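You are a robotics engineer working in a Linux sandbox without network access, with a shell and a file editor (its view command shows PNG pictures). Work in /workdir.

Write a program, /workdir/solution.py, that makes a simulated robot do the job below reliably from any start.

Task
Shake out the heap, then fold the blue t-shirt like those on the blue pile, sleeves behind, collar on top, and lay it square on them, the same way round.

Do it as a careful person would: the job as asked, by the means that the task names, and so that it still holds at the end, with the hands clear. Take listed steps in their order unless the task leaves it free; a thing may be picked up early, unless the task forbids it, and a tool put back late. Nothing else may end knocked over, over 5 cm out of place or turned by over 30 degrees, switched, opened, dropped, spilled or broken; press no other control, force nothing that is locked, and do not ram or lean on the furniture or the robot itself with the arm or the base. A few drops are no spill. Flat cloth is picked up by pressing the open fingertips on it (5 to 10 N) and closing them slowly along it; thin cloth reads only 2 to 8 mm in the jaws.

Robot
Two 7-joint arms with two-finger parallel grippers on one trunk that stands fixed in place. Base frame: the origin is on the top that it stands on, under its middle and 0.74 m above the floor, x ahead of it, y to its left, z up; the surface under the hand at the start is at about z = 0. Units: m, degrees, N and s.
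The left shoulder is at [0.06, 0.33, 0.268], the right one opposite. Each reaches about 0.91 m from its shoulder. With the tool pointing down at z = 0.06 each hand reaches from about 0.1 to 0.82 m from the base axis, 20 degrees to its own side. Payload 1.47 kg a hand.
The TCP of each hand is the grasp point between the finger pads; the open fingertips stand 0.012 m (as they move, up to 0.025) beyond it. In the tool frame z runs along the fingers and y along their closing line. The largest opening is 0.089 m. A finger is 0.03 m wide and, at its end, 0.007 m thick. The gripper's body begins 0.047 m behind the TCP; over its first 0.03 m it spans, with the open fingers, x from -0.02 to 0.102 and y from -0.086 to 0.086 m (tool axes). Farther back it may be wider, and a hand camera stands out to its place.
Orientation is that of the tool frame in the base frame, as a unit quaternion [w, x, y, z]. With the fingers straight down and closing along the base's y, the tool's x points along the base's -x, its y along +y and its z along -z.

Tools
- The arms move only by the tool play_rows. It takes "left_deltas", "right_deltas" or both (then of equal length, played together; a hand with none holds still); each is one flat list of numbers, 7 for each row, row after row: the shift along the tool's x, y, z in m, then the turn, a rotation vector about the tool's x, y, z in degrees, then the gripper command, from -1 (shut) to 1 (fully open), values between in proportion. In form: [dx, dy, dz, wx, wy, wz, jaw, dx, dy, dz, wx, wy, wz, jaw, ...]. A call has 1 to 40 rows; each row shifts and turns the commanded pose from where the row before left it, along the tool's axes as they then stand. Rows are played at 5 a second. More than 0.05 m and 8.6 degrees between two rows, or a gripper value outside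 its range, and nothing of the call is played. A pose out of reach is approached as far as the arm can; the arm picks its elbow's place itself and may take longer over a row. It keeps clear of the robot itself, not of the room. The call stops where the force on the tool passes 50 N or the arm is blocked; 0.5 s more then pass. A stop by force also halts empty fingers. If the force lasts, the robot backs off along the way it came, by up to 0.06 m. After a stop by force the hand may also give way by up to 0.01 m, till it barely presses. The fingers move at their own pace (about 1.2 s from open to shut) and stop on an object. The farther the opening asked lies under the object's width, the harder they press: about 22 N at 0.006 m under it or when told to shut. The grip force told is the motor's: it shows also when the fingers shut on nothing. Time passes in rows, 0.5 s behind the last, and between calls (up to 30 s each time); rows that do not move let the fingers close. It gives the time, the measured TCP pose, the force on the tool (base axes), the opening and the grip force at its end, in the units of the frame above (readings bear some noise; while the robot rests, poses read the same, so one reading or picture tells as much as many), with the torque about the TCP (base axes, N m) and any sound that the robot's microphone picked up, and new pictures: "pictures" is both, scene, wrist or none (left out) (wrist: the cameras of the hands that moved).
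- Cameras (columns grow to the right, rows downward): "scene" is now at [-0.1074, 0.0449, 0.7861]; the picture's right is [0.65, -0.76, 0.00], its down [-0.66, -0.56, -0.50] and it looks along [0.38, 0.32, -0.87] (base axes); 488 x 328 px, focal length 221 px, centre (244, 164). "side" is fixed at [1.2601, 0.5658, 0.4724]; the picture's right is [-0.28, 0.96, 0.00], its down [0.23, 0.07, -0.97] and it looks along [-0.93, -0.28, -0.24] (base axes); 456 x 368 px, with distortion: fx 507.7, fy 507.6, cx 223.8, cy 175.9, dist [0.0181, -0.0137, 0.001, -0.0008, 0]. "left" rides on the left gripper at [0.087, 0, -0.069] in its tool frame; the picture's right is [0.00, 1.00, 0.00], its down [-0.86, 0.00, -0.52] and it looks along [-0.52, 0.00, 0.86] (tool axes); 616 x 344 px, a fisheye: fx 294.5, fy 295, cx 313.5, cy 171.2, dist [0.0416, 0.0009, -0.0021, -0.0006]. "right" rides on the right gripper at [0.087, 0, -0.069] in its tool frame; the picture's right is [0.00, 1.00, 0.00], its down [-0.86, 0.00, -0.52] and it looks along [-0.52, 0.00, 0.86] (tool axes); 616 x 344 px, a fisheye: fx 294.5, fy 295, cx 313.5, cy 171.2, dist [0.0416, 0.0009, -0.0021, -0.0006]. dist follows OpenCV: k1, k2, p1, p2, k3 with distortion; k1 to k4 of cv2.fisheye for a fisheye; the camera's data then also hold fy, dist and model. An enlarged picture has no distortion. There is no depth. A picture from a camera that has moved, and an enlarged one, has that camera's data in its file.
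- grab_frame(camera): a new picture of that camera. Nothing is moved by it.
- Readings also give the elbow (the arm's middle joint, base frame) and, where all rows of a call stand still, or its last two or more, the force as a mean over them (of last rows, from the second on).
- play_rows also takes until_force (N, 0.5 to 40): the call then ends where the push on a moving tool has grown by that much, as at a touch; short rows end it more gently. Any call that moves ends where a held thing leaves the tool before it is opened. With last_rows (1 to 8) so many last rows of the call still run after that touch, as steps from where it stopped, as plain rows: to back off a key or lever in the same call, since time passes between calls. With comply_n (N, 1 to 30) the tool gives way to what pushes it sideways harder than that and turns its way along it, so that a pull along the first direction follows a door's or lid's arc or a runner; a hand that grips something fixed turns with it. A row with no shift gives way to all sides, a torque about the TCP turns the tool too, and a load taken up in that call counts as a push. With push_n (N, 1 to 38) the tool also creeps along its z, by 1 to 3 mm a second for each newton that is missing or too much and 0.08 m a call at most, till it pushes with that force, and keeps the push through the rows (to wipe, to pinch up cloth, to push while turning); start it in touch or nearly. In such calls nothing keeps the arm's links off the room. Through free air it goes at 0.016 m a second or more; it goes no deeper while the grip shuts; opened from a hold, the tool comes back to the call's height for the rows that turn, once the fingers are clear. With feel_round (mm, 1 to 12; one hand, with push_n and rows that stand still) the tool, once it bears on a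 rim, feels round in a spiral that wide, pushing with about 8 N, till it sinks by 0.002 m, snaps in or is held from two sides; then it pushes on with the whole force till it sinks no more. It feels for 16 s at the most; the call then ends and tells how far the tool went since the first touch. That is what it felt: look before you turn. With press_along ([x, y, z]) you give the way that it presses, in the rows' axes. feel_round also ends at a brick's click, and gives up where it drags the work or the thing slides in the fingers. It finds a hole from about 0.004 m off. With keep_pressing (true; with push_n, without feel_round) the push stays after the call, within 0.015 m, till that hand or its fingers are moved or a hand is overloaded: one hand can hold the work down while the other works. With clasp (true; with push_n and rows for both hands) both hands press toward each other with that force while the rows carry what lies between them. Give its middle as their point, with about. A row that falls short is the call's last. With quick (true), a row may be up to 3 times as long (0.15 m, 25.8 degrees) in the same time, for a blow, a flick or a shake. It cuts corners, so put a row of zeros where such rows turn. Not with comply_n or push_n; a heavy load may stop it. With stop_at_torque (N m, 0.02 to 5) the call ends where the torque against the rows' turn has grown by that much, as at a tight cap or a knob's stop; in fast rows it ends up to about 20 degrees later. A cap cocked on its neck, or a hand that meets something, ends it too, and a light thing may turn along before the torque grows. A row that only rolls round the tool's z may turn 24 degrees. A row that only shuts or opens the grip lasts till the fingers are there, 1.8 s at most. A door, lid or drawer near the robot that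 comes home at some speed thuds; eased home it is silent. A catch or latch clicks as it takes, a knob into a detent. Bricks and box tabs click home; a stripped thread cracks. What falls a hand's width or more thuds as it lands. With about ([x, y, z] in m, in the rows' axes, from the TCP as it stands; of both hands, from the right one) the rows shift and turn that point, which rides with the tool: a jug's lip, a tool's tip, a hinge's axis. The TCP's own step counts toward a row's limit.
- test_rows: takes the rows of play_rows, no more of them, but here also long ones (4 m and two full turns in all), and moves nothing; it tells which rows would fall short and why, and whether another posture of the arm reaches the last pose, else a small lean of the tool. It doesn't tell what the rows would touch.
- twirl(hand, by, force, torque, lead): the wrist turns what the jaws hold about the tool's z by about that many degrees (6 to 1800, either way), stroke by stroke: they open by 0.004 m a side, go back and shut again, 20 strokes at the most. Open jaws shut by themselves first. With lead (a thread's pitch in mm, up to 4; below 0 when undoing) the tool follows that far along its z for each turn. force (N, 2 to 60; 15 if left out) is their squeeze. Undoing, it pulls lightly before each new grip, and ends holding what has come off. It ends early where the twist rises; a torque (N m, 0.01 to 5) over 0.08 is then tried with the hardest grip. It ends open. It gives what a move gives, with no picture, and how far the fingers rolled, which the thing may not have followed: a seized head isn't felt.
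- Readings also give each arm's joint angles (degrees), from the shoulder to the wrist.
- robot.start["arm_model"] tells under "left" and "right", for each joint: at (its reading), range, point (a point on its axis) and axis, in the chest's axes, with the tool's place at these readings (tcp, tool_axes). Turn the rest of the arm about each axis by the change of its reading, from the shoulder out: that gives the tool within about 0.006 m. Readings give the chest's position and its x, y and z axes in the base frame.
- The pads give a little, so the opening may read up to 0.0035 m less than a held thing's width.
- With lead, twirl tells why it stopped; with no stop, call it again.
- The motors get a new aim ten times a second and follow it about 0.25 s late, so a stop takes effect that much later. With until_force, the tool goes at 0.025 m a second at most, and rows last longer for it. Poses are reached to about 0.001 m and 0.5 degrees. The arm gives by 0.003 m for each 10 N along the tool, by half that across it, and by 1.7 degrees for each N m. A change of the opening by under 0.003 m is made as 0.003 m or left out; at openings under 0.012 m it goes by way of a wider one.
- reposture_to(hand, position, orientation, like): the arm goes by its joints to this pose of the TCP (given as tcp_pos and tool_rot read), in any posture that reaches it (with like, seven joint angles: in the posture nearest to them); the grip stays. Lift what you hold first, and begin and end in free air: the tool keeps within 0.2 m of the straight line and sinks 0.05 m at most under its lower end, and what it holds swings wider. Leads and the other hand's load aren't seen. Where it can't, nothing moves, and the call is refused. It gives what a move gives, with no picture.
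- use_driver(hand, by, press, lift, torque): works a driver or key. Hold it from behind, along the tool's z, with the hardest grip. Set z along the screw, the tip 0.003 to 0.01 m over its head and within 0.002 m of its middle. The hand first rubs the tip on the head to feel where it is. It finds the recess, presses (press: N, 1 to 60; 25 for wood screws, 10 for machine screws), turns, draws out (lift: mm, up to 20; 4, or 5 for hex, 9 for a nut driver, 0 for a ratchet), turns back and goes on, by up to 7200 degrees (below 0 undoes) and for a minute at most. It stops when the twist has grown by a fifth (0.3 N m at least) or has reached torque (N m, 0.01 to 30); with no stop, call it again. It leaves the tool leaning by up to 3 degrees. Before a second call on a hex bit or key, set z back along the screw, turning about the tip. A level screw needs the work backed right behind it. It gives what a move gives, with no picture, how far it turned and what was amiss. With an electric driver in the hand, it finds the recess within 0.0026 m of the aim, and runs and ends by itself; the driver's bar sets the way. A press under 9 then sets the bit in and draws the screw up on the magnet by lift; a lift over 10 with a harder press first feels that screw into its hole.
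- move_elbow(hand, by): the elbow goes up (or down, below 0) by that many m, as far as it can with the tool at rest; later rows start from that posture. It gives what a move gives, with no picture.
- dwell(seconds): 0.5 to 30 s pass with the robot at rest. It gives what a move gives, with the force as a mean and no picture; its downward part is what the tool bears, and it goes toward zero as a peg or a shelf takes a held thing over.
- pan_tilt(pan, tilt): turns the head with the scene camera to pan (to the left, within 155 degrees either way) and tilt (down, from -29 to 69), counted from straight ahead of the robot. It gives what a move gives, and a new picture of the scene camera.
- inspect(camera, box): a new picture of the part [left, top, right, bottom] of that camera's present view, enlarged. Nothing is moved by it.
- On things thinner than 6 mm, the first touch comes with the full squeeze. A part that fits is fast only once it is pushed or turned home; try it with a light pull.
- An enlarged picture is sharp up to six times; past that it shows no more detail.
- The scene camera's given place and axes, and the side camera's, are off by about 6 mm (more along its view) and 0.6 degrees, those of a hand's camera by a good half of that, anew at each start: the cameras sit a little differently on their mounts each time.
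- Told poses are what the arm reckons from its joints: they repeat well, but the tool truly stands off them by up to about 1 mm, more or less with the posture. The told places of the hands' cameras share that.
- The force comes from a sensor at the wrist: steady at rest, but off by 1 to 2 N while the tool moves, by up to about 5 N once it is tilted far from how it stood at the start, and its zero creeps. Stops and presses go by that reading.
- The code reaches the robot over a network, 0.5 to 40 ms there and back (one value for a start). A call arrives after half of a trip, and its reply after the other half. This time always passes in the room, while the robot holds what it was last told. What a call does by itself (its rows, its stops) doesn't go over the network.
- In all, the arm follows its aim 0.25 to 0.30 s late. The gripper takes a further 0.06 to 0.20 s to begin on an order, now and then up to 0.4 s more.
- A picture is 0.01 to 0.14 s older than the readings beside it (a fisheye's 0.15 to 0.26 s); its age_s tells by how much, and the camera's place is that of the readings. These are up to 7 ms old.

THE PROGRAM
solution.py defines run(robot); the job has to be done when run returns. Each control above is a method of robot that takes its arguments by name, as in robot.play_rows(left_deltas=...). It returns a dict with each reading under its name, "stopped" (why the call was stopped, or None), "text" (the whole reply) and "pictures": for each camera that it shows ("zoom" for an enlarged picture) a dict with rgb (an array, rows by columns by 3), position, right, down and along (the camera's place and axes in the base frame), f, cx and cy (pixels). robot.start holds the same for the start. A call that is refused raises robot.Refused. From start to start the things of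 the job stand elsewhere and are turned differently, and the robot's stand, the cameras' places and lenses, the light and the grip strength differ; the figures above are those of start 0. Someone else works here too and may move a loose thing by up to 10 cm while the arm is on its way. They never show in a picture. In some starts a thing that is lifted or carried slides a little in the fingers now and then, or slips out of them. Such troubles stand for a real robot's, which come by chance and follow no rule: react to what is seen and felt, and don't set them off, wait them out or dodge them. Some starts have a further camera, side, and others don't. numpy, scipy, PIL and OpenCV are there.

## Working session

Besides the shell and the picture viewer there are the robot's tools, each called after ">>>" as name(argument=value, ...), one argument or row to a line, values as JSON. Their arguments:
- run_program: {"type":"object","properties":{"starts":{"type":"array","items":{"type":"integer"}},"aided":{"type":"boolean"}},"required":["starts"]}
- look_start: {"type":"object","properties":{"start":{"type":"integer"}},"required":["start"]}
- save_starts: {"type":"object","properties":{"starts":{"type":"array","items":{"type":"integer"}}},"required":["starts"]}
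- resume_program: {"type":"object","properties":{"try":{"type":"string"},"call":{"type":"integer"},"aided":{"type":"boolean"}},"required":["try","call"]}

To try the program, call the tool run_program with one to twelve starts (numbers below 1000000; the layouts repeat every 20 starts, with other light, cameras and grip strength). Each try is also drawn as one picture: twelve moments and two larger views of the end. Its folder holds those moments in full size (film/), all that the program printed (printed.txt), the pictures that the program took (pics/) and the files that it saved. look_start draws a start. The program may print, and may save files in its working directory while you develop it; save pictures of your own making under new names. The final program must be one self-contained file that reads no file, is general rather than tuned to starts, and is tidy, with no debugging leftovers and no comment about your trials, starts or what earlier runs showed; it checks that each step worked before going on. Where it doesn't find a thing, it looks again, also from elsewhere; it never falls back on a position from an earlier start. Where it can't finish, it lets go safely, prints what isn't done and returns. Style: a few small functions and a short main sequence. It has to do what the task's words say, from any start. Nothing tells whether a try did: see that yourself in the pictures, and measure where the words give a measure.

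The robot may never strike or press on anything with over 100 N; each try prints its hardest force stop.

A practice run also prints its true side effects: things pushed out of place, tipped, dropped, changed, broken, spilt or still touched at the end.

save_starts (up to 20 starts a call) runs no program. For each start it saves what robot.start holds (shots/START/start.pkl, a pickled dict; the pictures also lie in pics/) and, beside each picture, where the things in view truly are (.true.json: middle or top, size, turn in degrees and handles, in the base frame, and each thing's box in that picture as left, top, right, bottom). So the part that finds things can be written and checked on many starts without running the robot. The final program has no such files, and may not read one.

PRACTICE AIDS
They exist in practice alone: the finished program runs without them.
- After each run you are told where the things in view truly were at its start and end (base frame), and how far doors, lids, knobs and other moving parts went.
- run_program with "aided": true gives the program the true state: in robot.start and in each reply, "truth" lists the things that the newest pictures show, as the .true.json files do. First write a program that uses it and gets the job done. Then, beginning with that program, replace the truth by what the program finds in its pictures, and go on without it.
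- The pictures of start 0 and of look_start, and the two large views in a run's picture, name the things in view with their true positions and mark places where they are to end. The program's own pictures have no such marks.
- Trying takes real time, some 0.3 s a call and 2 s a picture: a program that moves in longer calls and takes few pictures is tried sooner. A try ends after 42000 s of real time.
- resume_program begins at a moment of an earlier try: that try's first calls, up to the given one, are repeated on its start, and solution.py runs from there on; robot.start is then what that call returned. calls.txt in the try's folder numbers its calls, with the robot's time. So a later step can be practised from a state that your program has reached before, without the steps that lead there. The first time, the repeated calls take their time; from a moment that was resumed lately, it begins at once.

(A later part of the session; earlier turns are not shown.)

>>> run_program(
  starts=[526,527,528,529,530,531,532,533,538,543],
)

```text
start 526: the program ran to its end; ended at 436 s after 186 calls; force stops 0; side effects: none; picture: runs/036_start526/film.png
truly, at the start (base frame, m): blue t-shirt middle [0.358, 0.177, 0.054], its own corners (two of the hem, then the upper outer ends) [[0.44, 0.138, 0.002], [0.415, 0.156, 0.002], [0.446, 0.225, 0.026], [0.435, 0.218, 0.001]], the middle of its top edge [0.328, 0.187, 0.087], 10% lying open; folded blue t-shirt middle [0.354, 0.493, 0.029], turned 91.0 degrees; folded blue t-shirt middle [0.348, 0.5, 0.009], turned 89.0 degrees
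truly, at the end (base frame, m): blue t-shirt middle [0.369, 0.496, 0.051], its own corners (two of the hem, then the upper outer ends) [[0.215, 0.438, 0.041], [0.244, 0.568, 0.049], [0.328, 0.593, 0.04], [0.302, 0.477, 0.04]], the middle of its top edge [0.183, 0.508, 0.041], 27% lying open; folded blue t-shirt middle [0.354, 0.493, 0.029], turned 91.0 degrees; green shorts middle [0.395, -0.564, 0.04], its own corners (two of the hem, then the upper outer ends) [[0.338, -0.381, 0.031], [0.323, -0.398, 0.042], [0.243, -0.512, 0.033], [0.243, -0.501, 0.043]], the middle of its top edge [0.235, -0.692, 0.049], 33% lying open; folded green shorts middle [0.373, -0.549, 0.024], turned 91.0 degrees; folded blue t-shirt middle [0.348, 0.5, 0.009], turned 89.0 degrees; folded green shorts middle [0.391, -0.534, 0.008], turned 89.0 degrees
Not done yet: the hands would come too near each other.

start 527: the program ran to its end; ended at 373 s after 166 calls; force stops 0; side effects: none; picture: runs/036_start527/film.png
truly, at the start (base frame, m): blue t-shirt middle [0.342, 0.173, 0.054], its own corners (two of the hem, then the upper outer ends) [[0.26, 0.212, 0.002], [0.285, 0.195, 0.002], [0.254, 0.125, 0.026], [0.265, 0.132, 0.001]], the middle of its top edge [0.372, 0.164, 0.087], 10% lying open; folded blue t-shirt middle [0.361, 0.526, 0.029], turned 92.0 degrees; folded blue t-shirt middle [0.354, 0.533, 0.009], turned 89.0 degrees
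truly, at the end (base frame, m): blue t-shirt middle [0.378, 0.524, 0.051], its own corners (two of the hem, then the upper outer ends) [[0.242, 0.48, 0.041], [0.261, 0.581, 0.041], [0.336, 0.551, 0.04], [0.318, 0.422, 0.04]], the middle of its top edge [0.182, 0.518, 0.041], 29% lying open; green shorts middle [0.395, -0.564, 0.04], its own corners (two of the hem, then the upper outer ends) [[0.338, -0.381, 0.031], [0.323, -0.398, 0.042], [0.242, -0.512, 0.033], [0.243, -0.501, 0.043]], the middle of its top edge [0.234, -0.692, 0.049], 33% lying open; folded blue t-shirt middle [0.361, 0.526, 0.029], turned 92.0 degrees; folded green shorts middle [0.373, -0.549, 0.024], turned 91.0 degrees; folded blue t-shirt middle [0.354, 0.533, 0.009], turned 89.0 degrees; folded green shorts middle [0.391, -0.535, 0.008], turned 89.0 degrees

start 528: the program ran to its end; ended at 291 s after 132 calls; force stops 0; side effects: none; picture: runs/036_start528/film.png
truly, at the start (base frame, m): blue t-shirt middle [0.358, 0.177, 0.054], its own corners (two of the hem, then the upper outer ends) [[0.44, 0.138, 0.002], [0.415, 0.155, 0.002], [0.446, 0.225, 0.026], [0.435, 0.218, 0.001]], the middle of its top edge [0.328, 0.186, 0.087], 10% lying open; folded blue t-shirt middle [0.383, 0.527, 0.029], turned 91.0 degrees; folded blue t-shirt middle [0.376, 0.535, 0.009], turned 88.0 degrees
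truly, at the end (base frame, m): blue t-shirt middle [0.405, 0.538, 0.05], its own corners (two of the hem, then the upper outer ends) [[0.28, 0.511, 0.041], [0.306, 0.611, 0.05], [0.329, 0.606, 0.042], [0.348, 0.477, 0.04]], the middle of its top edge [0.209, 0.534, 0.041], 30% lying open; folded blue t-shirt middle [0.383, 0.527, 0.029], turned 91.0 degrees; green shorts middle [0.395, -0.564, 0.04], its own corners (two of the hem, then the upper outer ends) [[0.338, -0.381, 0.031], [0.323, -0.398, 0.042], [0.242, -0.512, 0.033], [0.243, -0.501, 0.043]], the middle of its top edge [0.234, -0.692, 0.049], 33% lying open; folded green shorts middle [0.373, -0.549, 0.024], turned 91.0 degrees; folded blue t-shirt middle [0.376, 0.535, 0.009], turned 88.0 degrees; folded green shorts middle [0.391, -0.535, 0.008], turned 89.0 degrees

start 529: the program ran to its end; ended at 1227 s after 533 calls; force stops 0; side effects: none; picture: runs/036_start529/film.png
truly, at the start (base frame, m): blue t-shirt middle [0.358, 0.152, 0.044], its own corners (two of the hem, then the upper outer ends) [[0.452, 0.16, 0.003], [0.348, 0.134, 0.002], [0.439, 0.278, 0.012], [0.427, 0.093, 0.001]], the middle of its top edge [0.249, 0.184, 0.005], 12% lying open; folded blue t-shirt middle [0.366, 0.506, 0.029], turned 88.0 degrees; folded blue t-shirt middle [0.36, 0.517, 0.009], turned 86.0 degrees
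truly, at the end (base frame, m): blue t-shirt middle [0.38, 0.508, 0.05], its own corners (two of the hem, then the upper outer ends) [[0.23, 0.456, 0.041], [0.268, 0.589, 0.041], [0.358, 0.541, 0.04], [0.338, 0.478, 0.04]], the middle of its top edge [0.193, 0.519, 0.041], 30% lying open; folded blue t-shirt middle [0.366, 0.506, 0.029], turned 88.0 degrees; green shorts middle [0.395, -0.564, 0.04], its own corners (two of the hem, then the upper outer ends) [[0.338, -0.381, 0.031], [0.323, -0.398, 0.042], [0.242, -0.512, 0.033], [0.243, -0.501, 0.043]], the middle of its top edge [0.234, -0.692, 0.049], 33% lying open; folded green shorts middle [0.373, -0.549, 0.024], turned 91.0 degrees; folded blue t-shirt middle [0.36, 0.517, 0.009], turned 86.0 degrees; folded green shorts middle [0.391, -0.535, 0.008], turned 89.0 degrees
Not done yet: the shirt does not hang open by its hem.
Not done yet: the shirt is twisted.
Not done yet: the shirt does not lie like those on the pile.

start 530: the program ran to its end; ended at 682 s after 297 calls; force stops 0; side effects: none; picture: runs/036_start530/film.png
truly, at the start (base frame, m): blue t-shirt middle [0.342, 0.198, 0.044], its own corners (two of the hem, then the upper outer ends) [[0.248, 0.19, 0.004], [0.352, 0.216, 0.002], [0.261, 0.073, 0.012], [0.273, 0.257, 0.001]], the middle of its top edge [0.451, 0.166, 0.005], 12% lying open; folded blue t-shirt middle [0.353, 0.53, 0.029], turned 92.0 degrees; folded blue t-shirt middle [0.346, 0.537, 0.009], turned 89.0 degrees
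truly, at the end (base frame, m): blue t-shirt middle [0.371, 0.523, 0.051], its own corners (two of the hem, then the upper outer ends) [[0.229, 0.496, 0.041], [0.232, 0.567, 0.041], [0.332, 0.601, 0.04], [0.336, 0.498, 0.04]], the middle of its top edge [0.184, 0.531, 0.041], 28% lying open; green shorts middle [0.395, -0.564, 0.04], its own corners (two of the hem, then the upper outer ends) [[0.338, -0.381, 0.031], [0.323, -0.398, 0.042], [0.242, -0.512, 0.033], [0.243, -0.501, 0.043]], the middle of its top edge [0.234, -0.692, 0.049], 33% lying open; folded blue t-shirt middle [0.353, 0.53, 0.029], turned 92.0 degrees; folded green shorts middle [0.373, -0.549, 0.024], turned 91.0 degrees; folded blue t-shirt middle [0.346, 0.537, 0.009], turned 89.0 degrees; folded green shorts middle [0.391, -0.535, 0.008], turned 89.0 degrees
Not done yet: the shirt does not lie like those on the pile.

start 531: the program ran to its end; ended at 1406 s after 600 calls; force stops 0; side effects: none; picture: runs/036_start531/film.png
truly, at the start (base frame, m): blue t-shirt middle [0.358, 0.152, 0.044], its own corners (two of the hem, then the upper outer ends) [[0.452, 0.16, 0.003], [0.348, 0.134, 0.002], [0.439, 0.278, 0.012], [0.427, 0.093, 0.001]], the middle of its top edge [0.249, 0.184, 0.005], 12% lying open; folded blue t-shirt middle [0.367, 0.502, 0.029], turned 94.0 degrees; folded blue t-shirt middle [0.362, 0.507, 0.009], turned 91.0 degrees
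truly, at the end (base frame, m): blue t-shirt middle [0.39, 0.5, 0.05], its own corners (two of the hem, then the upper outer ends) [[0.272, 0.431, 0.041], [0.253, 0.597, 0.052], [0.344, 0.602, 0.04], [0.335, 0.439, 0.04]], the middle of its top edge [0.193, 0.488, 0.041], 31% lying open; folded blue t-shirt middle [0.367, 0.502, 0.029], turned 94.0 degrees; green shorts middle [0.395, -0.564, 0.04], its own corners (two of the hem, then the upper outer ends) [[0.338, -0.381, 0.031], [0.323, -0.398, 0.042], [0.242, -0.512, 0.034], [0.243, -0.501, 0.043]], the middle of its top edge [0.234, -0.692, 0.049], 33% lying open; folded blue t-shirt middle [0.362, 0.507, 0.009], turned 91.0 degrees; folded green shorts middle [0.373, -0.549, 0.024], turned 91.0 degrees; folded green shorts middle [0.391, -0.535, 0.008], turned 89.0 degrees
Not done yet: the shirt does not lie like those on the pile.
Not done yet: the shirt does not lie like those on the pile.
Not done yet: the shirt does not lie like those on the pile.
Not done yet: the shirt does not lie like those on the pile.
The blue t-shirt does not lie neatly folded on the blue pile.

start 532: the program ran to its end; ended at 741 s after 320 calls; force stops 0; side effects: none; picture: runs/036_start532/film.png
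truly, at the start (base frame, m): blue t-shirt middle [0.342, 0.198, 0.044], its own corners (two of the hem, then the upper outer ends) [[0.248, 0.19, 0.004], [0.352, 0.216, 0.002], [0.261, 0.073, 0.012], [0.273, 0.257, 0.001]], the middle of its top edge [0.451, 0.166, 0.005], 12% lying open; folded blue t-shirt middle [0.376, 0.542, 0.029], turned 92.0 degrees; folded blue t-shirt middle [0.37, 0.548, 0.009], turned 89.0 degrees
truly, at the end (base frame, m): blue t-shirt middle [0.394, 0.55, 0.051], its own corners (two of the hem, then the upper outer ends) [[0.242, 0.52, 0.041], [0.29, 0.615, 0.041], [0.367, 0.596, 0.04], [0.339, 0.459, 0.04]], the middle of its top edge [0.204, 0.544, 0.041], 28% lying open; green shorts middle [0.395, -0.564, 0.04], its own corners (two of the hem, then the upper outer ends) [[0.338, -0.381, 0.031], [0.323, -0.398, 0.042], [0.242, -0.512, 0.033], [0.243, -0.501, 0.043]], the middle of its top edge [0.234, -0.692, 0.049], 33% lying open; folded blue t-shirt middle [0.376, 0.542, 0.029], turned 92.0 degrees; folded green shorts middle [0.373, -0.549, 0.024], turned 91.0 degrees; folded blue t-shirt middle [0.37, 0.548, 0.009], turned 89.0 degrees; folded green shorts middle [0.391, -0.535, 0.008], turned 89.0 degrees
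Not done yet: the shirt does not lie like those on the pile.
Not done yet: the shirt is twisted.

start 533: the program ran to its end; ended at 867 s after 371 calls; force stops 0; side effects: none; picture: runs/036_start533/film.png
truly, at the start (base frame, m): blue t-shirt middle [0.358, 0.153, 0.044], its own corners (two of the hem, then the upper outer ends) [[0.452, 0.16, 0.003], [0.348, 0.134, 0.002], [0.439, 0.278, 0.012], [0.427, 0.093, 0.001]], the middle of its top edge [0.249, 0.184, 0.005], 12% lying open; folded blue t-shirt middle [0.374, 0.507, 0.029], turned 95.0 degrees; folded blue t-shirt middle [0.369, 0.51, 0.009], turned 92.0 degrees
truly, at the end (base frame, m): blue t-shirt middle [0.399, 0.502, 0.05], its own corners (two of the hem, then the upper outer ends) [[0.256, 0.422, 0.041], [0.275, 0.58, 0.049], [0.344, 0.569, 0.04], [0.346, 0.394, 0.04]], the middle of its top edge [0.2, 0.491, 0.041], 30% lying open; folded blue t-shirt middle [0.374, 0.507, 0.029], turned 95.0 degrees; green shorts middle [0.395, -0.564, 0.04], its own corners (two of the hem, then the upper outer ends) [[0.338, -0.381, 0.031], [0.323, -0.399, 0.041], [0.243, -0.512, 0.033], [0.243, -0.501, 0.043]], the middle of its top edge [0.235, -0.692, 0.049], 33% lying open; folded green shorts middle [0.373, -0.549, 0.024], turned 91.0 degrees; folded blue t-shirt middle [0.369, 0.51, 0.009], turned 92.0 degrees; folded green shorts middle [0.391, -0.534, 0.008], turned 89.0 degrees
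Not done yet: the shirt does not lie like those on the pile.
Not done yet: an arm falls short of its way.
Not done yet: the hands would come too near each other.

start 538: the program ran to its end; ended at 471 s after 210 calls; force stops 0; side effects: none; picture: runs/036_start538/film.png
truly, at the start (base frame, m): blue t-shirt middle [0.358, 0.177, 0.054], its own corners (two of the hem, then the upper outer ends) [[0.44, 0.138, 0.002], [0.415, 0.155, 0.002], [0.446, 0.225, 0.026], [0.435, 0.218, 0.001]], the middle of its top edge [0.328, 0.186, 0.087], 10% lying open; folded blue t-shirt middle [0.373, 0.537, 0.029], turned 90.0 degrees; folded blue t-shirt middle [0.367, 0.546, 0.009], turned 87.0 degrees
truly, at the end (base frame, m): blue t-shirt middle [0.389, 0.541, 0.05], its own corners (two of the hem, then the upper outer ends) [[0.242, 0.511, 0.041], [0.283, 0.622, 0.041], [0.366, 0.592, 0.04], [0.315, 0.463, 0.04]], the middle of its top edge [0.197, 0.542, 0.041], 29% lying open; green shorts middle [0.395, -0.564, 0.04], its own corners (two of the hem, then the upper outer ends) [[0.338, -0.381, 0.031], [0.323, -0.398, 0.042], [0.242, -0.512, 0.033], [0.243, -0.501, 0.043]], the middle of its top edge [0.234, -0.692, 0.049], 33% lying open; folded blue t-shirt middle [0.373, 0.537, 0.029], turned 90.0 degrees; folded green shorts middle [0.373, -0.549, 0.024], turned 91.0 degrees; folded blue t-shirt middle [0.367, 0.546, 0.009], turned 87.0 degrees; folded green shorts middle [0.391, -0.535, 0.008], turned 89.0 degrees
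Not done yet: the shirt is twisted.

start 543: the program ran to its end; ended at 319 s after 142 calls; force stops 0; side effects: none; picture: runs/036_start543/film.png
truly, at the start (base frame, m): blue t-shirt middle [0.358, 0.152, 0.044], its own corners (two of the hem, then the upper outer ends) [[0.452, 0.16, 0.003], [0.348, 0.134, 0.002], [0.439, 0.278, 0.012], [0.427, 0.093, 0.001]], the middle of its top edge [0.249, 0.184, 0.005], 12% lying open; folded blue t-shirt middle [0.351, 0.543, 0.029], turned 92.0 degrees; folded blue t-shirt middle [0.345, 0.549, 0.009], turned 90.0 degrees
truly, at the end (base frame, m): blue t-shirt middle [0.38, 0.547, 0.05], its own corners (two of the hem, then the upper outer ends) [[0.238, 0.53, 0.041], [0.264, 0.626, 0.041], [0.357, 0.622, 0.04], [0.33, 0.445, 0.04]], the middle of its top edge [0.185, 0.54, 0.041], 29% lying open; green shorts middle [0.395, -0.564, 0.04], its own corners (two of the hem, then the upper outer ends) [[0.338, -0.381, 0.031], [0.323, -0.398, 0.042], [0.242, -0.512, 0.033], [0.243, -0.501, 0.043]], the middle of its top edge [0.234, -0.692, 0.049], 33% lying open; folded blue t-shirt middle [0.351, 0.543, 0.029], turned 92.0 degrees; folded green shorts middle [0.373, -0.549, 0.024], turned 91.0 degrees; folded blue t-shirt middle [0.345, 0.549, 0.009], turned 90.0 degrees; folded green shorts middle [0.391, -0.535, 0.008], turned 89.0 degrees
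```

```bash
cd /workdir; diff solution.py runs/036_start526/solution.py && echo same; python dev/u1.py ends runs/036_*; python dev/u1.py last runs/036_*; ls runs | tail -15
```

```text
same
036/526/221 0.57 fold  -3 L  -9 R   1 stick [5 7 9] creases   0 off [-4  5] [-4  4] turn  0.5
036/527/200 0.69 fold  -1 L  -1 R  12 stick [ 3  3 10] creases   0 off [-13   3] [-13   6] turn -1.3
036/528/162 0.78 fold  10 L  14 R   6 stick [5 6 8] creases   0 off [-8  2] [-8  1] turn  0.9
036/529/445 1.30 fold   3 L  -7 R  18 stick [ 2  7 20] creases   0 off [-8  4] [-8  2] turn  1.4
036/529/576 0.97 fold   1 L  16 R   5 stick [ 2 15  2] creases   0 off [-5 -6] [-4  2] turn -4.2
036/530/159 0.84 fold  10 L  -2 R   9 stick [ 5  3 13] creases   0 off [13  0] [13 -9] turn  5.2
036/530/339 0.53 fold   2 L  -8 R   9 stick [3 5 8] creases   0 off [1 1] [1 3] turn -1.3
036/531/183 0.90 fold   0 L  -8 R  14 stick [2 5 7] creases   0 off [-11 -17] [-11 -22] turn  3.1
036/531/351 1.13 fold   8 L  -7 R  26 stick [ 9  5 10] creases   0 off [-14  -7] [-14  -7] turn  0.2
036/531/472 1.26 fold  10 L  -7 R  29 stick [5 3 9] creases   0 off [-5  8] [-5  5] turn  1.6
036/531/646 1.01 fold   6 L   1 R  23 stick [ 3  3 12] creases   0 off [-7 -5] [-7 -5] turn  0.5
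036/532/161 0.86 fold   5 L  17 R   5 stick [ 8 10  7] creases   0 off [ 1 11] [ 1 10] turn  0.8
036/532/364 0.90 fold   9 L  15 R  -7 stick [14 10  3] creases 109 off [-6 -8] [-6 -2] turn -3.6
036/533/164 0.84 fold   0 L  -1 R   3 stick [3 2 2] creases   0 off [-19   2] [-19   3] turn -0.7
036/533/410 0.69 fold   8 L  -9 R  16 stick [5 5 3] creases   0 off [-7 -6] [-7 -4] turn -1.1
036/538/246 0.45 fold   3 L  10 R  -3 stick [5 5 2] creases   0 off [-10  -2] [-10  -2] turn -0.3
036/543/173 0.70 fold  14 L   2 R  -1 stick [10  3  2] creases   0 off [-4 -8] [-3 -3] turn -3.0
036/526/221 0.57 fold  -3 L  -9 R   1 stick [5 7 9] creases   0 off [-4  5] [-4  4] turn  0.5
036/527/200 0.69 fold  -1 L  -1 R  12 stick [ 3  3 10] creases   0 off [-13   3] [-13   6] turn -1.3
036/528/162 0.78 fold  10 L  14 R   6 stick [5 6 8] creases   0 off [-8  2] [-8  1] turn  0.9
036/529/445 1.30 fold   3 L  -7 R  18 stick [ 2  7 20] creases   0 off [-8  4] [-8  2] turn  1.4
036/529/576 0.97 fold   1 L  16 R   5 stick [ 2 15  2] creases   0 off [-5 -6] [-4  2] turn -4.2
036/530/159 0.84 fold  10 L  -2 R   9 stick [ 5  3 13] creases   0 off [13  0] [13 -9] turn  5.2
036/530/339 0.53 fold   2 L  -8 R   9 stick [3 5 8] creases   0 off [1 1] [1 3] turn -1.3
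036/531/183 0.90 fold   0 L  -8 R  14 stick [2 5 7] creases   0 off [-11 -17] [-11 -22] turn  3.1
036/531/351 1.13 fold   8 L  -7 R  26 stick [ 9  5 10] creases   0 off [-14  -7] [-14  -7] turn  0.2
036/531/472 1.26 fold  10 L  -7 R  29 stick [5 3 9] creases   0 off [-5  8] [-5  5] turn  1.6
036/531/646 1.01 fold   6 L   1 R  23 stick [ 3  3 12] creases   0 off [-7 -5] [-7 -5] turn  0.5
036/532/161 0.86 fold   5 L  17 R   5 stick [ 8 10  7] creases   0 off [ 1 11] [ 1 10] turn  0.8
036/532/364 0.90 fold   9 L  15 R  -7 stick [14 10  3] creases 109 off [-6 -8] [-6 -2] turn -3.6
036/533/164 0.84 fold   0 L  -1 R   3 stick [3 2 2] creases   0 off [-19   2] [-19   3] turn -0.7
036/533/410 0.69 fold   8 L  -9 R  16 stick [5 5 3] creases   0 off [-7 -6] [-7 -4] turn -1.1
036/538/246 0.45 fold   3 L  10 R  -3 stick [5 5 2] creases   0 off [-10  -2] [-10  -2] turn -0.3
036/543/173 0.70 fold  14 L   2 R  -1 stick [10  3  2] creases   0 off [-4 -8] [-3 -3] turn -3.0
033_start523
033_start524
033_start525
034_start518
035_start518
036_start526
036_start527
036_start528
036_start529
036_start530
036_start531
036_start532
036_start533
036_start538
036_start543
```

View /workdir/v/m.png

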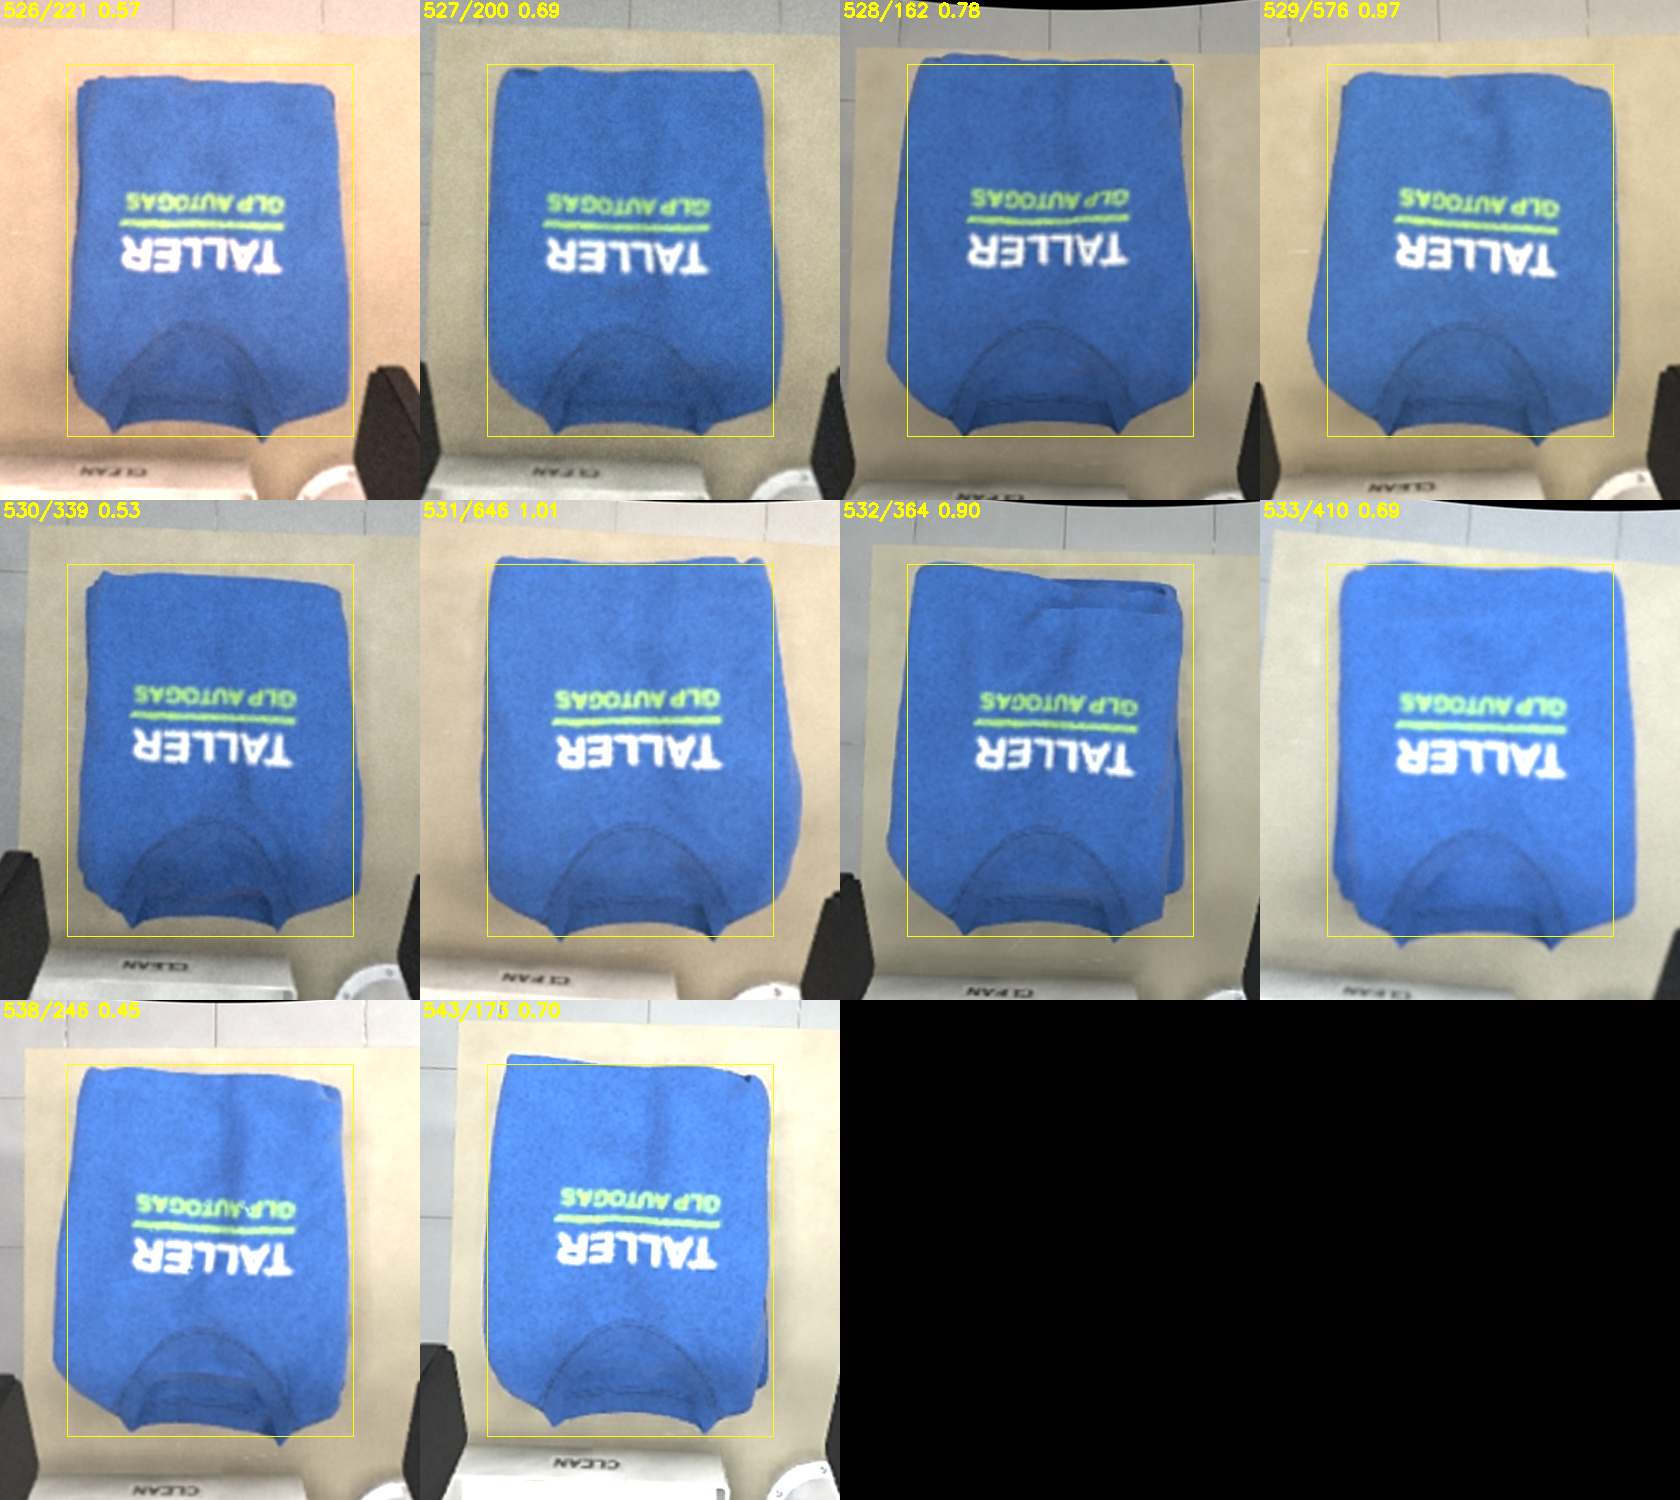

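```bash
cd /workdir; for d in runs/036_*; do echo "== $d"; cat $d/printed.txt | cut -c1-220; done; ls runs/036_start526 runs/036_start526/film; wc solution.py
```

```text
== runs/036_start526
Not done yet: the hands would come too near each other.
== runs/036_start527
== runs/036_start528
== runs/036_start529
Not done yet: the shirt does not hang open by its hem.
Not done yet: the shirt is twisted.
Not done yet: the shirt does not lie like those on the pile.
== runs/036_start530
Not done yet: the shirt does not lie like those on the pile.
== runs/036_start531
Not done yet: the shirt does not lie like those on the pile.
Not done yet: the shirt does not lie like those on the pile.
Not done yet: the shirt does not lie like those on the pile.
Not done yet: the shirt does not lie like those on the pile.
The blue t-shirt does not lie neatly folded on the blue pile.
== runs/036_start532
Not done yet: the shirt does not lie like those on the pile.
Not done yet: the shirt is twisted.
== runs/036_start533
Not done yet: the shirt does not lie like those on the pile.
Not done yet: an arm falls short of its way.
Not done yet: the hands would come too near each other.
== runs/036_start538
Not done yet: the shirt is twisted.
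== runs/036_start543
runs/036_start526:
calls.txt
film
film.png
pics
printed.txt
solution.py

runs/036_start526/film:
00_0s.png
01_20s.png
02_52s.png
03_75s.png
04_100s.png
05_124s.png
06_163s.png
07_197s.png
08_231s.png
09_276s.png
10_379s.png
11_436s.png
  995  6017 45375 solution.py
```

View /workdir/runs/036_start532/film.png

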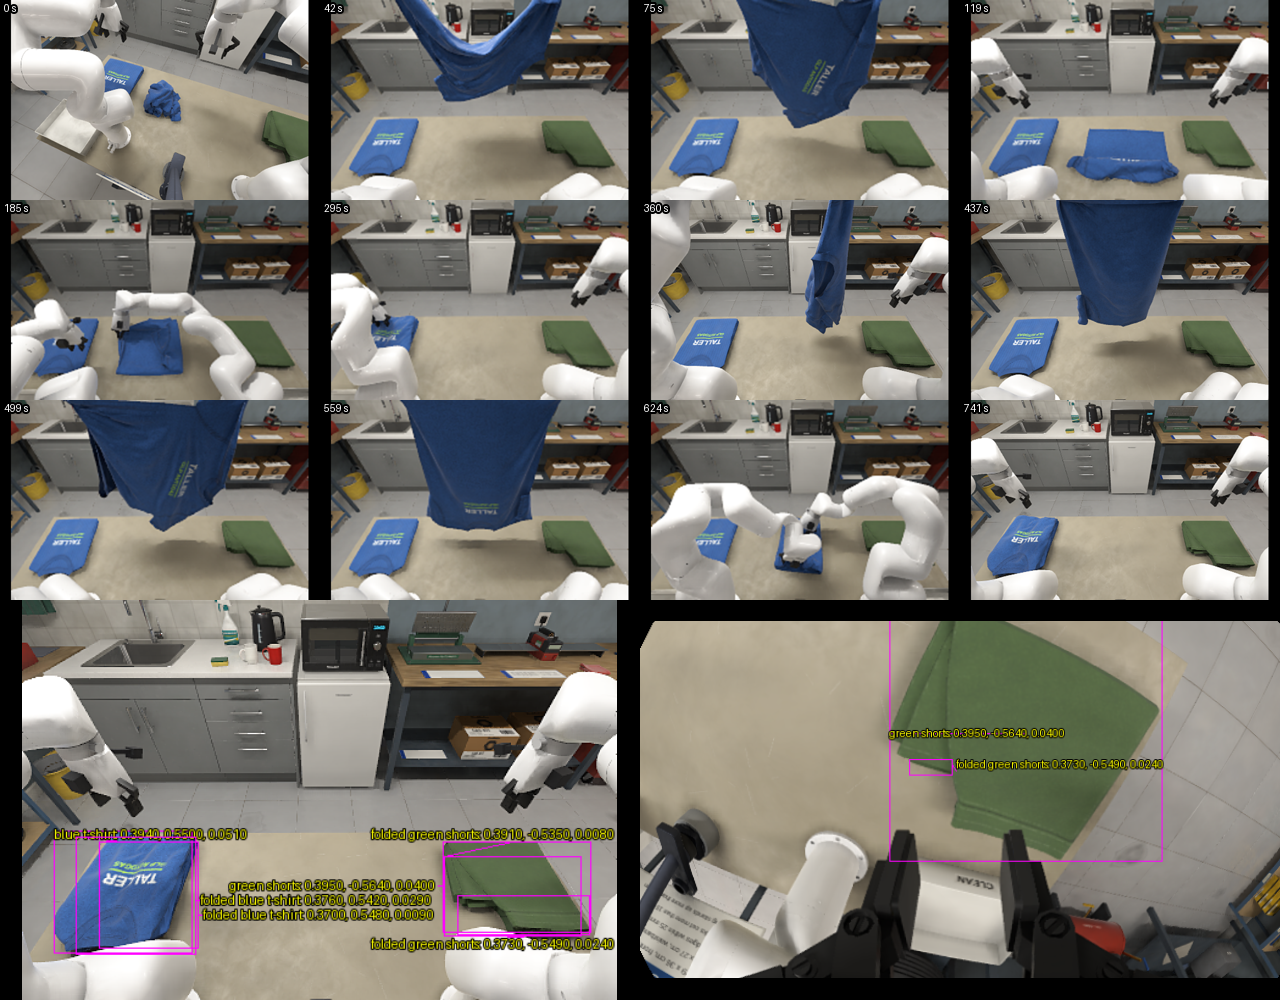

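View /workdir/runs/036_start531/film.png

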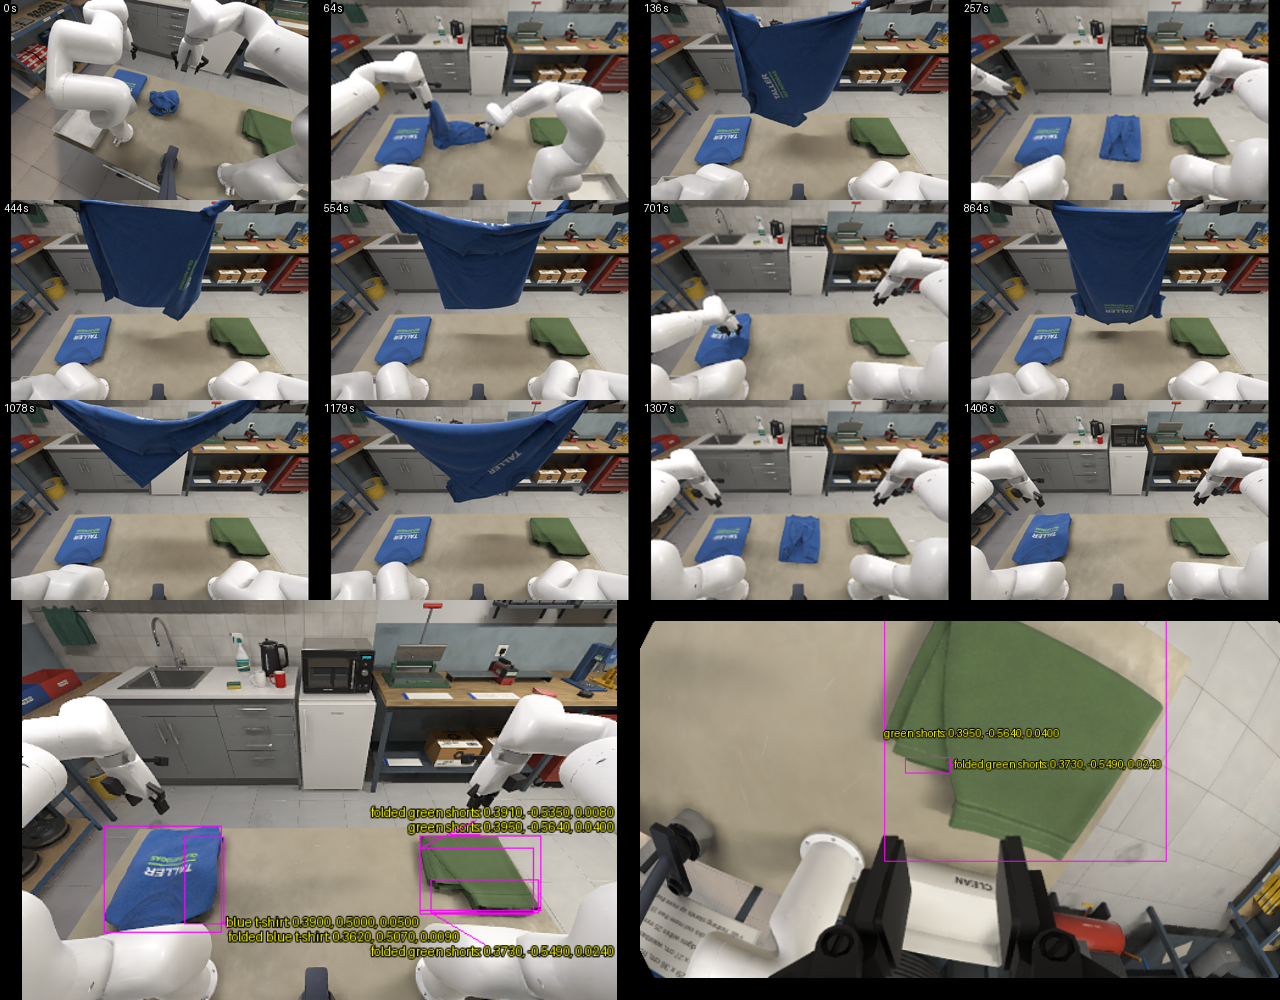

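View /workdir/runs/036_start529/film.png

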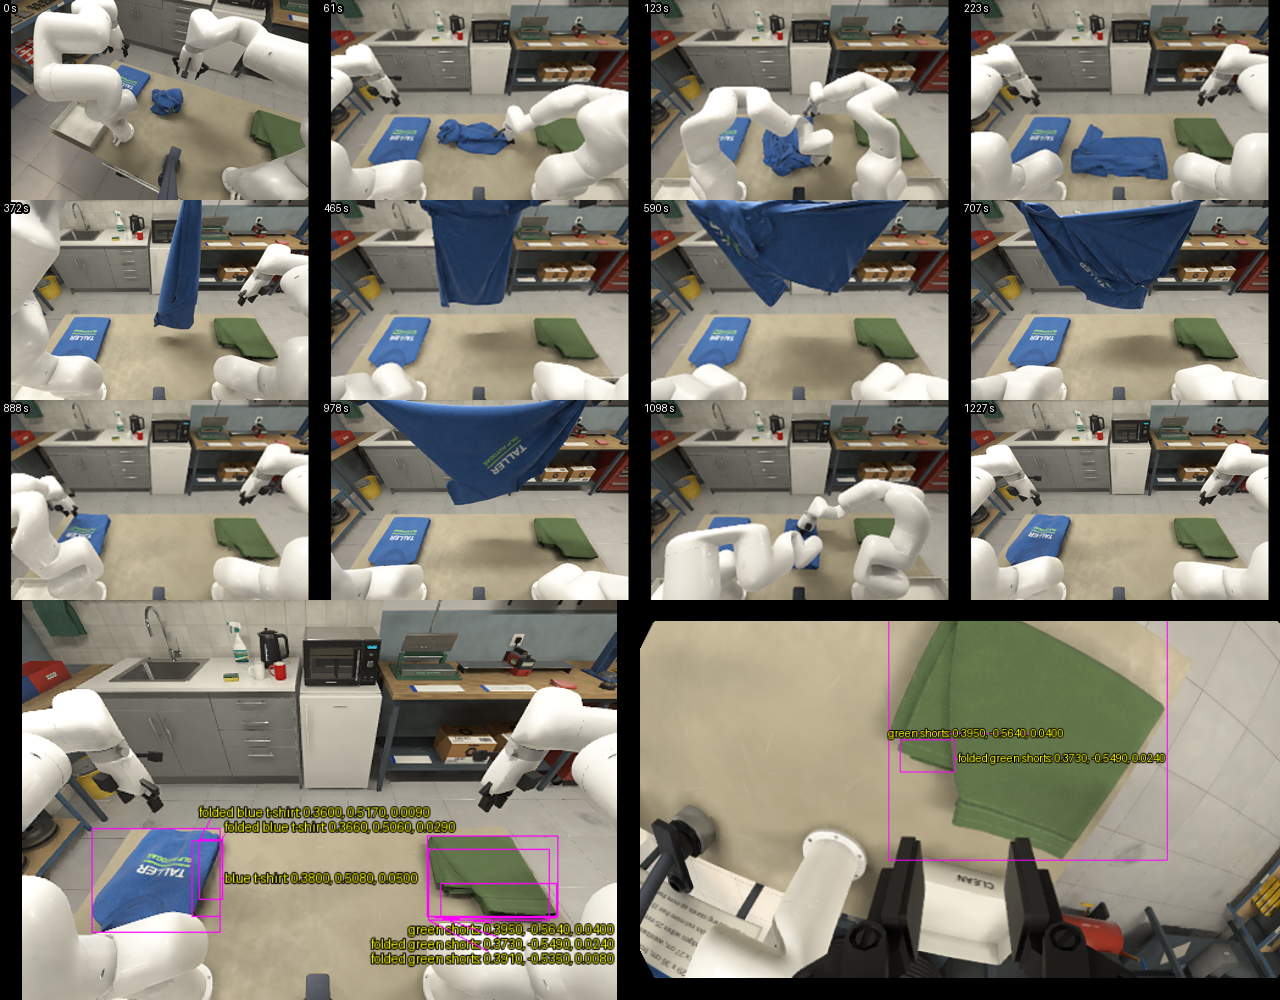

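```bash
cd /workdir; grep -nE "open\(|imwrite|truth|pickle|np\.load|import " solution.py; grep -niE "start [0-9]|trial|earlier run|debug" solution.py; sed -n '/^def faults\|^def flaw\|^def neat/,/^def /p' solution.py | head -60; tail -110 solution.py
```

```text
7:from collections import namedtuple
8:from functools import partial
10:import cv2
11:import numpy as np
12:from scipy import ndimage
13:from scipy.optimize import least_squares
14:from scipy.spatial.transform import Rotation
702:def hangs_open(seen, span):
734:        if hangs_open(seen, rig.span()):
    carry(rig, HANDS, shifted(rig, HANDS, [0.02, 0, 0.05]), at(0.12, length + 0.05, 9, centre=[pile.centre[0], 0]), pause(2))
    confirm(hangs_folded(hanging(rig, HANDS), length), "the folded shirt sags between the hands")
    rig.over_pile = True
    carry(rig, HANDS, at(0.14, length + 0.09, 16), at(0.34, length + 0.075, 7), pause(2))
    carry(rig, HANDS, at(0.35, length + 0.025, 2), at(0.195, 0.28, 5), at(0.06, 0.13, 5), at(0, PILE_HEIGHT + 0.04, 4))
    let_go(rig, HANDS, 0.035)
    rig.move({"right": pose("right", [0.5, 0.05, 0.3], 60, (0, 20)), "left": pose("left", [0.45, 0.55, 0.25], 45)})
    park(rig)


def on_pile(rig, ahead, aside, height, rows=1):
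    spot = rig.pile.centre + axes(rig.pile.yaw) @ [ahead, aside]
    return {"left": pose("left", [*spot, PILE_HEIGHT + height], rig.pile.yaw, width=0.05)} | pause(rows)


def stroke(rig, spots, height, by=0.0):
    """Set the left fingertips down on each spot of the laid shirt, slide them so far toward its fold and lift them."""
    legs = []
    for ahead, aside in spots:
        legs += [on_pile(rig, ahead, aside, 0.075), pause(1), on_pile(rig, ahead, aside, height, 2), pause(1)]
        legs += [on_pile(rig, ahead + by, aside, height, 4), pause(1)] if by else []
        legs += [on_pile(rig, ahead + by, aside, 0.075), pause(1)]
    rig.move(*legs)


def overhangs(stack, pile):
    """How far the stack reaches beyond the pile, all along its fold and all along each of its sides."""
    points = (stack.points - pile.centre) @ axes(pile.yaw)
    fold = [edge(points, [0, y], 0)[0] - pile.length / 2 for y in np.linspace(0.11, -0.11, 23)]
    left, right = ([edge(points, [x, 0], 90 * side)[1] * side - pile.width / 2 for x in np.linspace(-0.1, 0.15, 26)]
                   for side in (1, -1))
    return fold, left, right


def offset(stack, pile, ahead, aside):
    """How far a point of the top shirt, counted from its print, lies from the same point of the shirt below."""
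    spots = [each.logo + axes(each.way + 180) @ [ahead, aside] for each in (stack, pile)]
    return np.subtract(*spots) @ axes(pile.yaw)


def wants_stroke(stack, pile, side):
    """Whether this side of the fold is creased or short of the pile's edge, and has room to be drawn out."""
    beyond = np.mean(overhangs(stack, pile)[0][::side][:8])
    if np.sum((stack.creases - pile.centre) @ heading(pile.yaw + 90 * side) > 0) > 12:
        return beyond < 0.012
    return beyond < -0.004 and offset(stack, pile, 0, 0.1 * side)[0] < 0.004


def smooth(rig):
    """Stroke the creases out over the fold, little by little, and pat the shirt down where the flaps lie under it."""
    end = rig.pile.length / 2
    stroke(rig, [(end - 0.042, aside) for aside in (0.04, -0.04)], 0.014, by=0.025)
    for inside in 0.028, 0.015, 0.045, 0.02:
        stack = view_stack(rig, STACK_HEIGHT)
        sides = [side for side in (1, -1) if wants_stroke(stack, rig.pile, side)]
        if not sides:
            break
        stroke(rig, [(end - inside, 0.085 * side) for side in sides], 0.017, by=0.015)
    spots = [(ahead, 0.095) for ahead in np.linspace(end - 0.008, 0.06 - end, 8)]
    spots += [(ahead, 0.055) for ahead in np.linspace(0.1 - end, end - 0.015, 6)] + [(end - 0.005, 0.076)]
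    stroke(rig, [(ahead, aside * side) for side in (-1, 1) for ahead, aside in spots], 0.012)


def untidiness(stack, pile):
    """The worst of the laid shirt's faults, as a share of what a neat fold allows."""
    sides = overhangs(stack, pile)
    fold, left, right = (np.percentile(side, 90) for side in sides)
    sticking_out = max(max(side) - np.median(side) for side in sides)
    ahead, aside = np.abs([offset(stack, pile, x, 0) - [0.004, 0] for x in (0, -0.1)]).max(0)
    turn = abs((stack.way - pile.way + 180) % 360 - 180)
    return max(fold / 0.025, max(left, right) / 0.023, (left + right) / 0.025, sticking_out / 0.015,
               len(stack.creases) / 200, ahead / 0.022, aside / 0.025, turn / 7.5)


def fold_and_stack(rig):
    """Do the whole job; while there is time to do it again, a fold that is only just neat enough is not kept."""
    if rig.pile is None:
        get_ready(rig)
    halve(rig, shake_out(rig))
    fold_sides(rig)
    lay_on_pile(rig)
    smooth(rig)
    stack = view_stack(rig, STACK_HEIGHT)
    park(rig, ["left"])
    allowed = np.interp(rig.now["time"] / PATIENCE, [0.35, 0.75], [0.82, 1])
    confirm(untidiness(stack, rig.pile) < allowed, "the shirt does not lie like those on the pile")


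def give_up(rig):
    """Set down on the table whatever is held, and take the hands away."""
    holding = [hand for hand in HANDS if rig.holds(hand)]
    if holding:
        rig.move(*[{hand: aloft(hand, 0.38, 0.1 * SIDE[hand], z) for hand in holding} for z in (0.6, 0.1)])
    clear(rig)


def run(robot):
    rig = Rig(robot)
    for _ in range(12):
        try:
            return fold_and_stack(rig)
        except Miss as miss:
            print(f"Not done yet: {miss}.")
        if rig.now["time"] > PATIENCE:
            break
    try:
        give_up(rig)
    except Miss as miss:
        print(f"The hands are not clear: {miss}.")
    print("The blue t-shirt does not lie neatly folded on the blue pile.")
```

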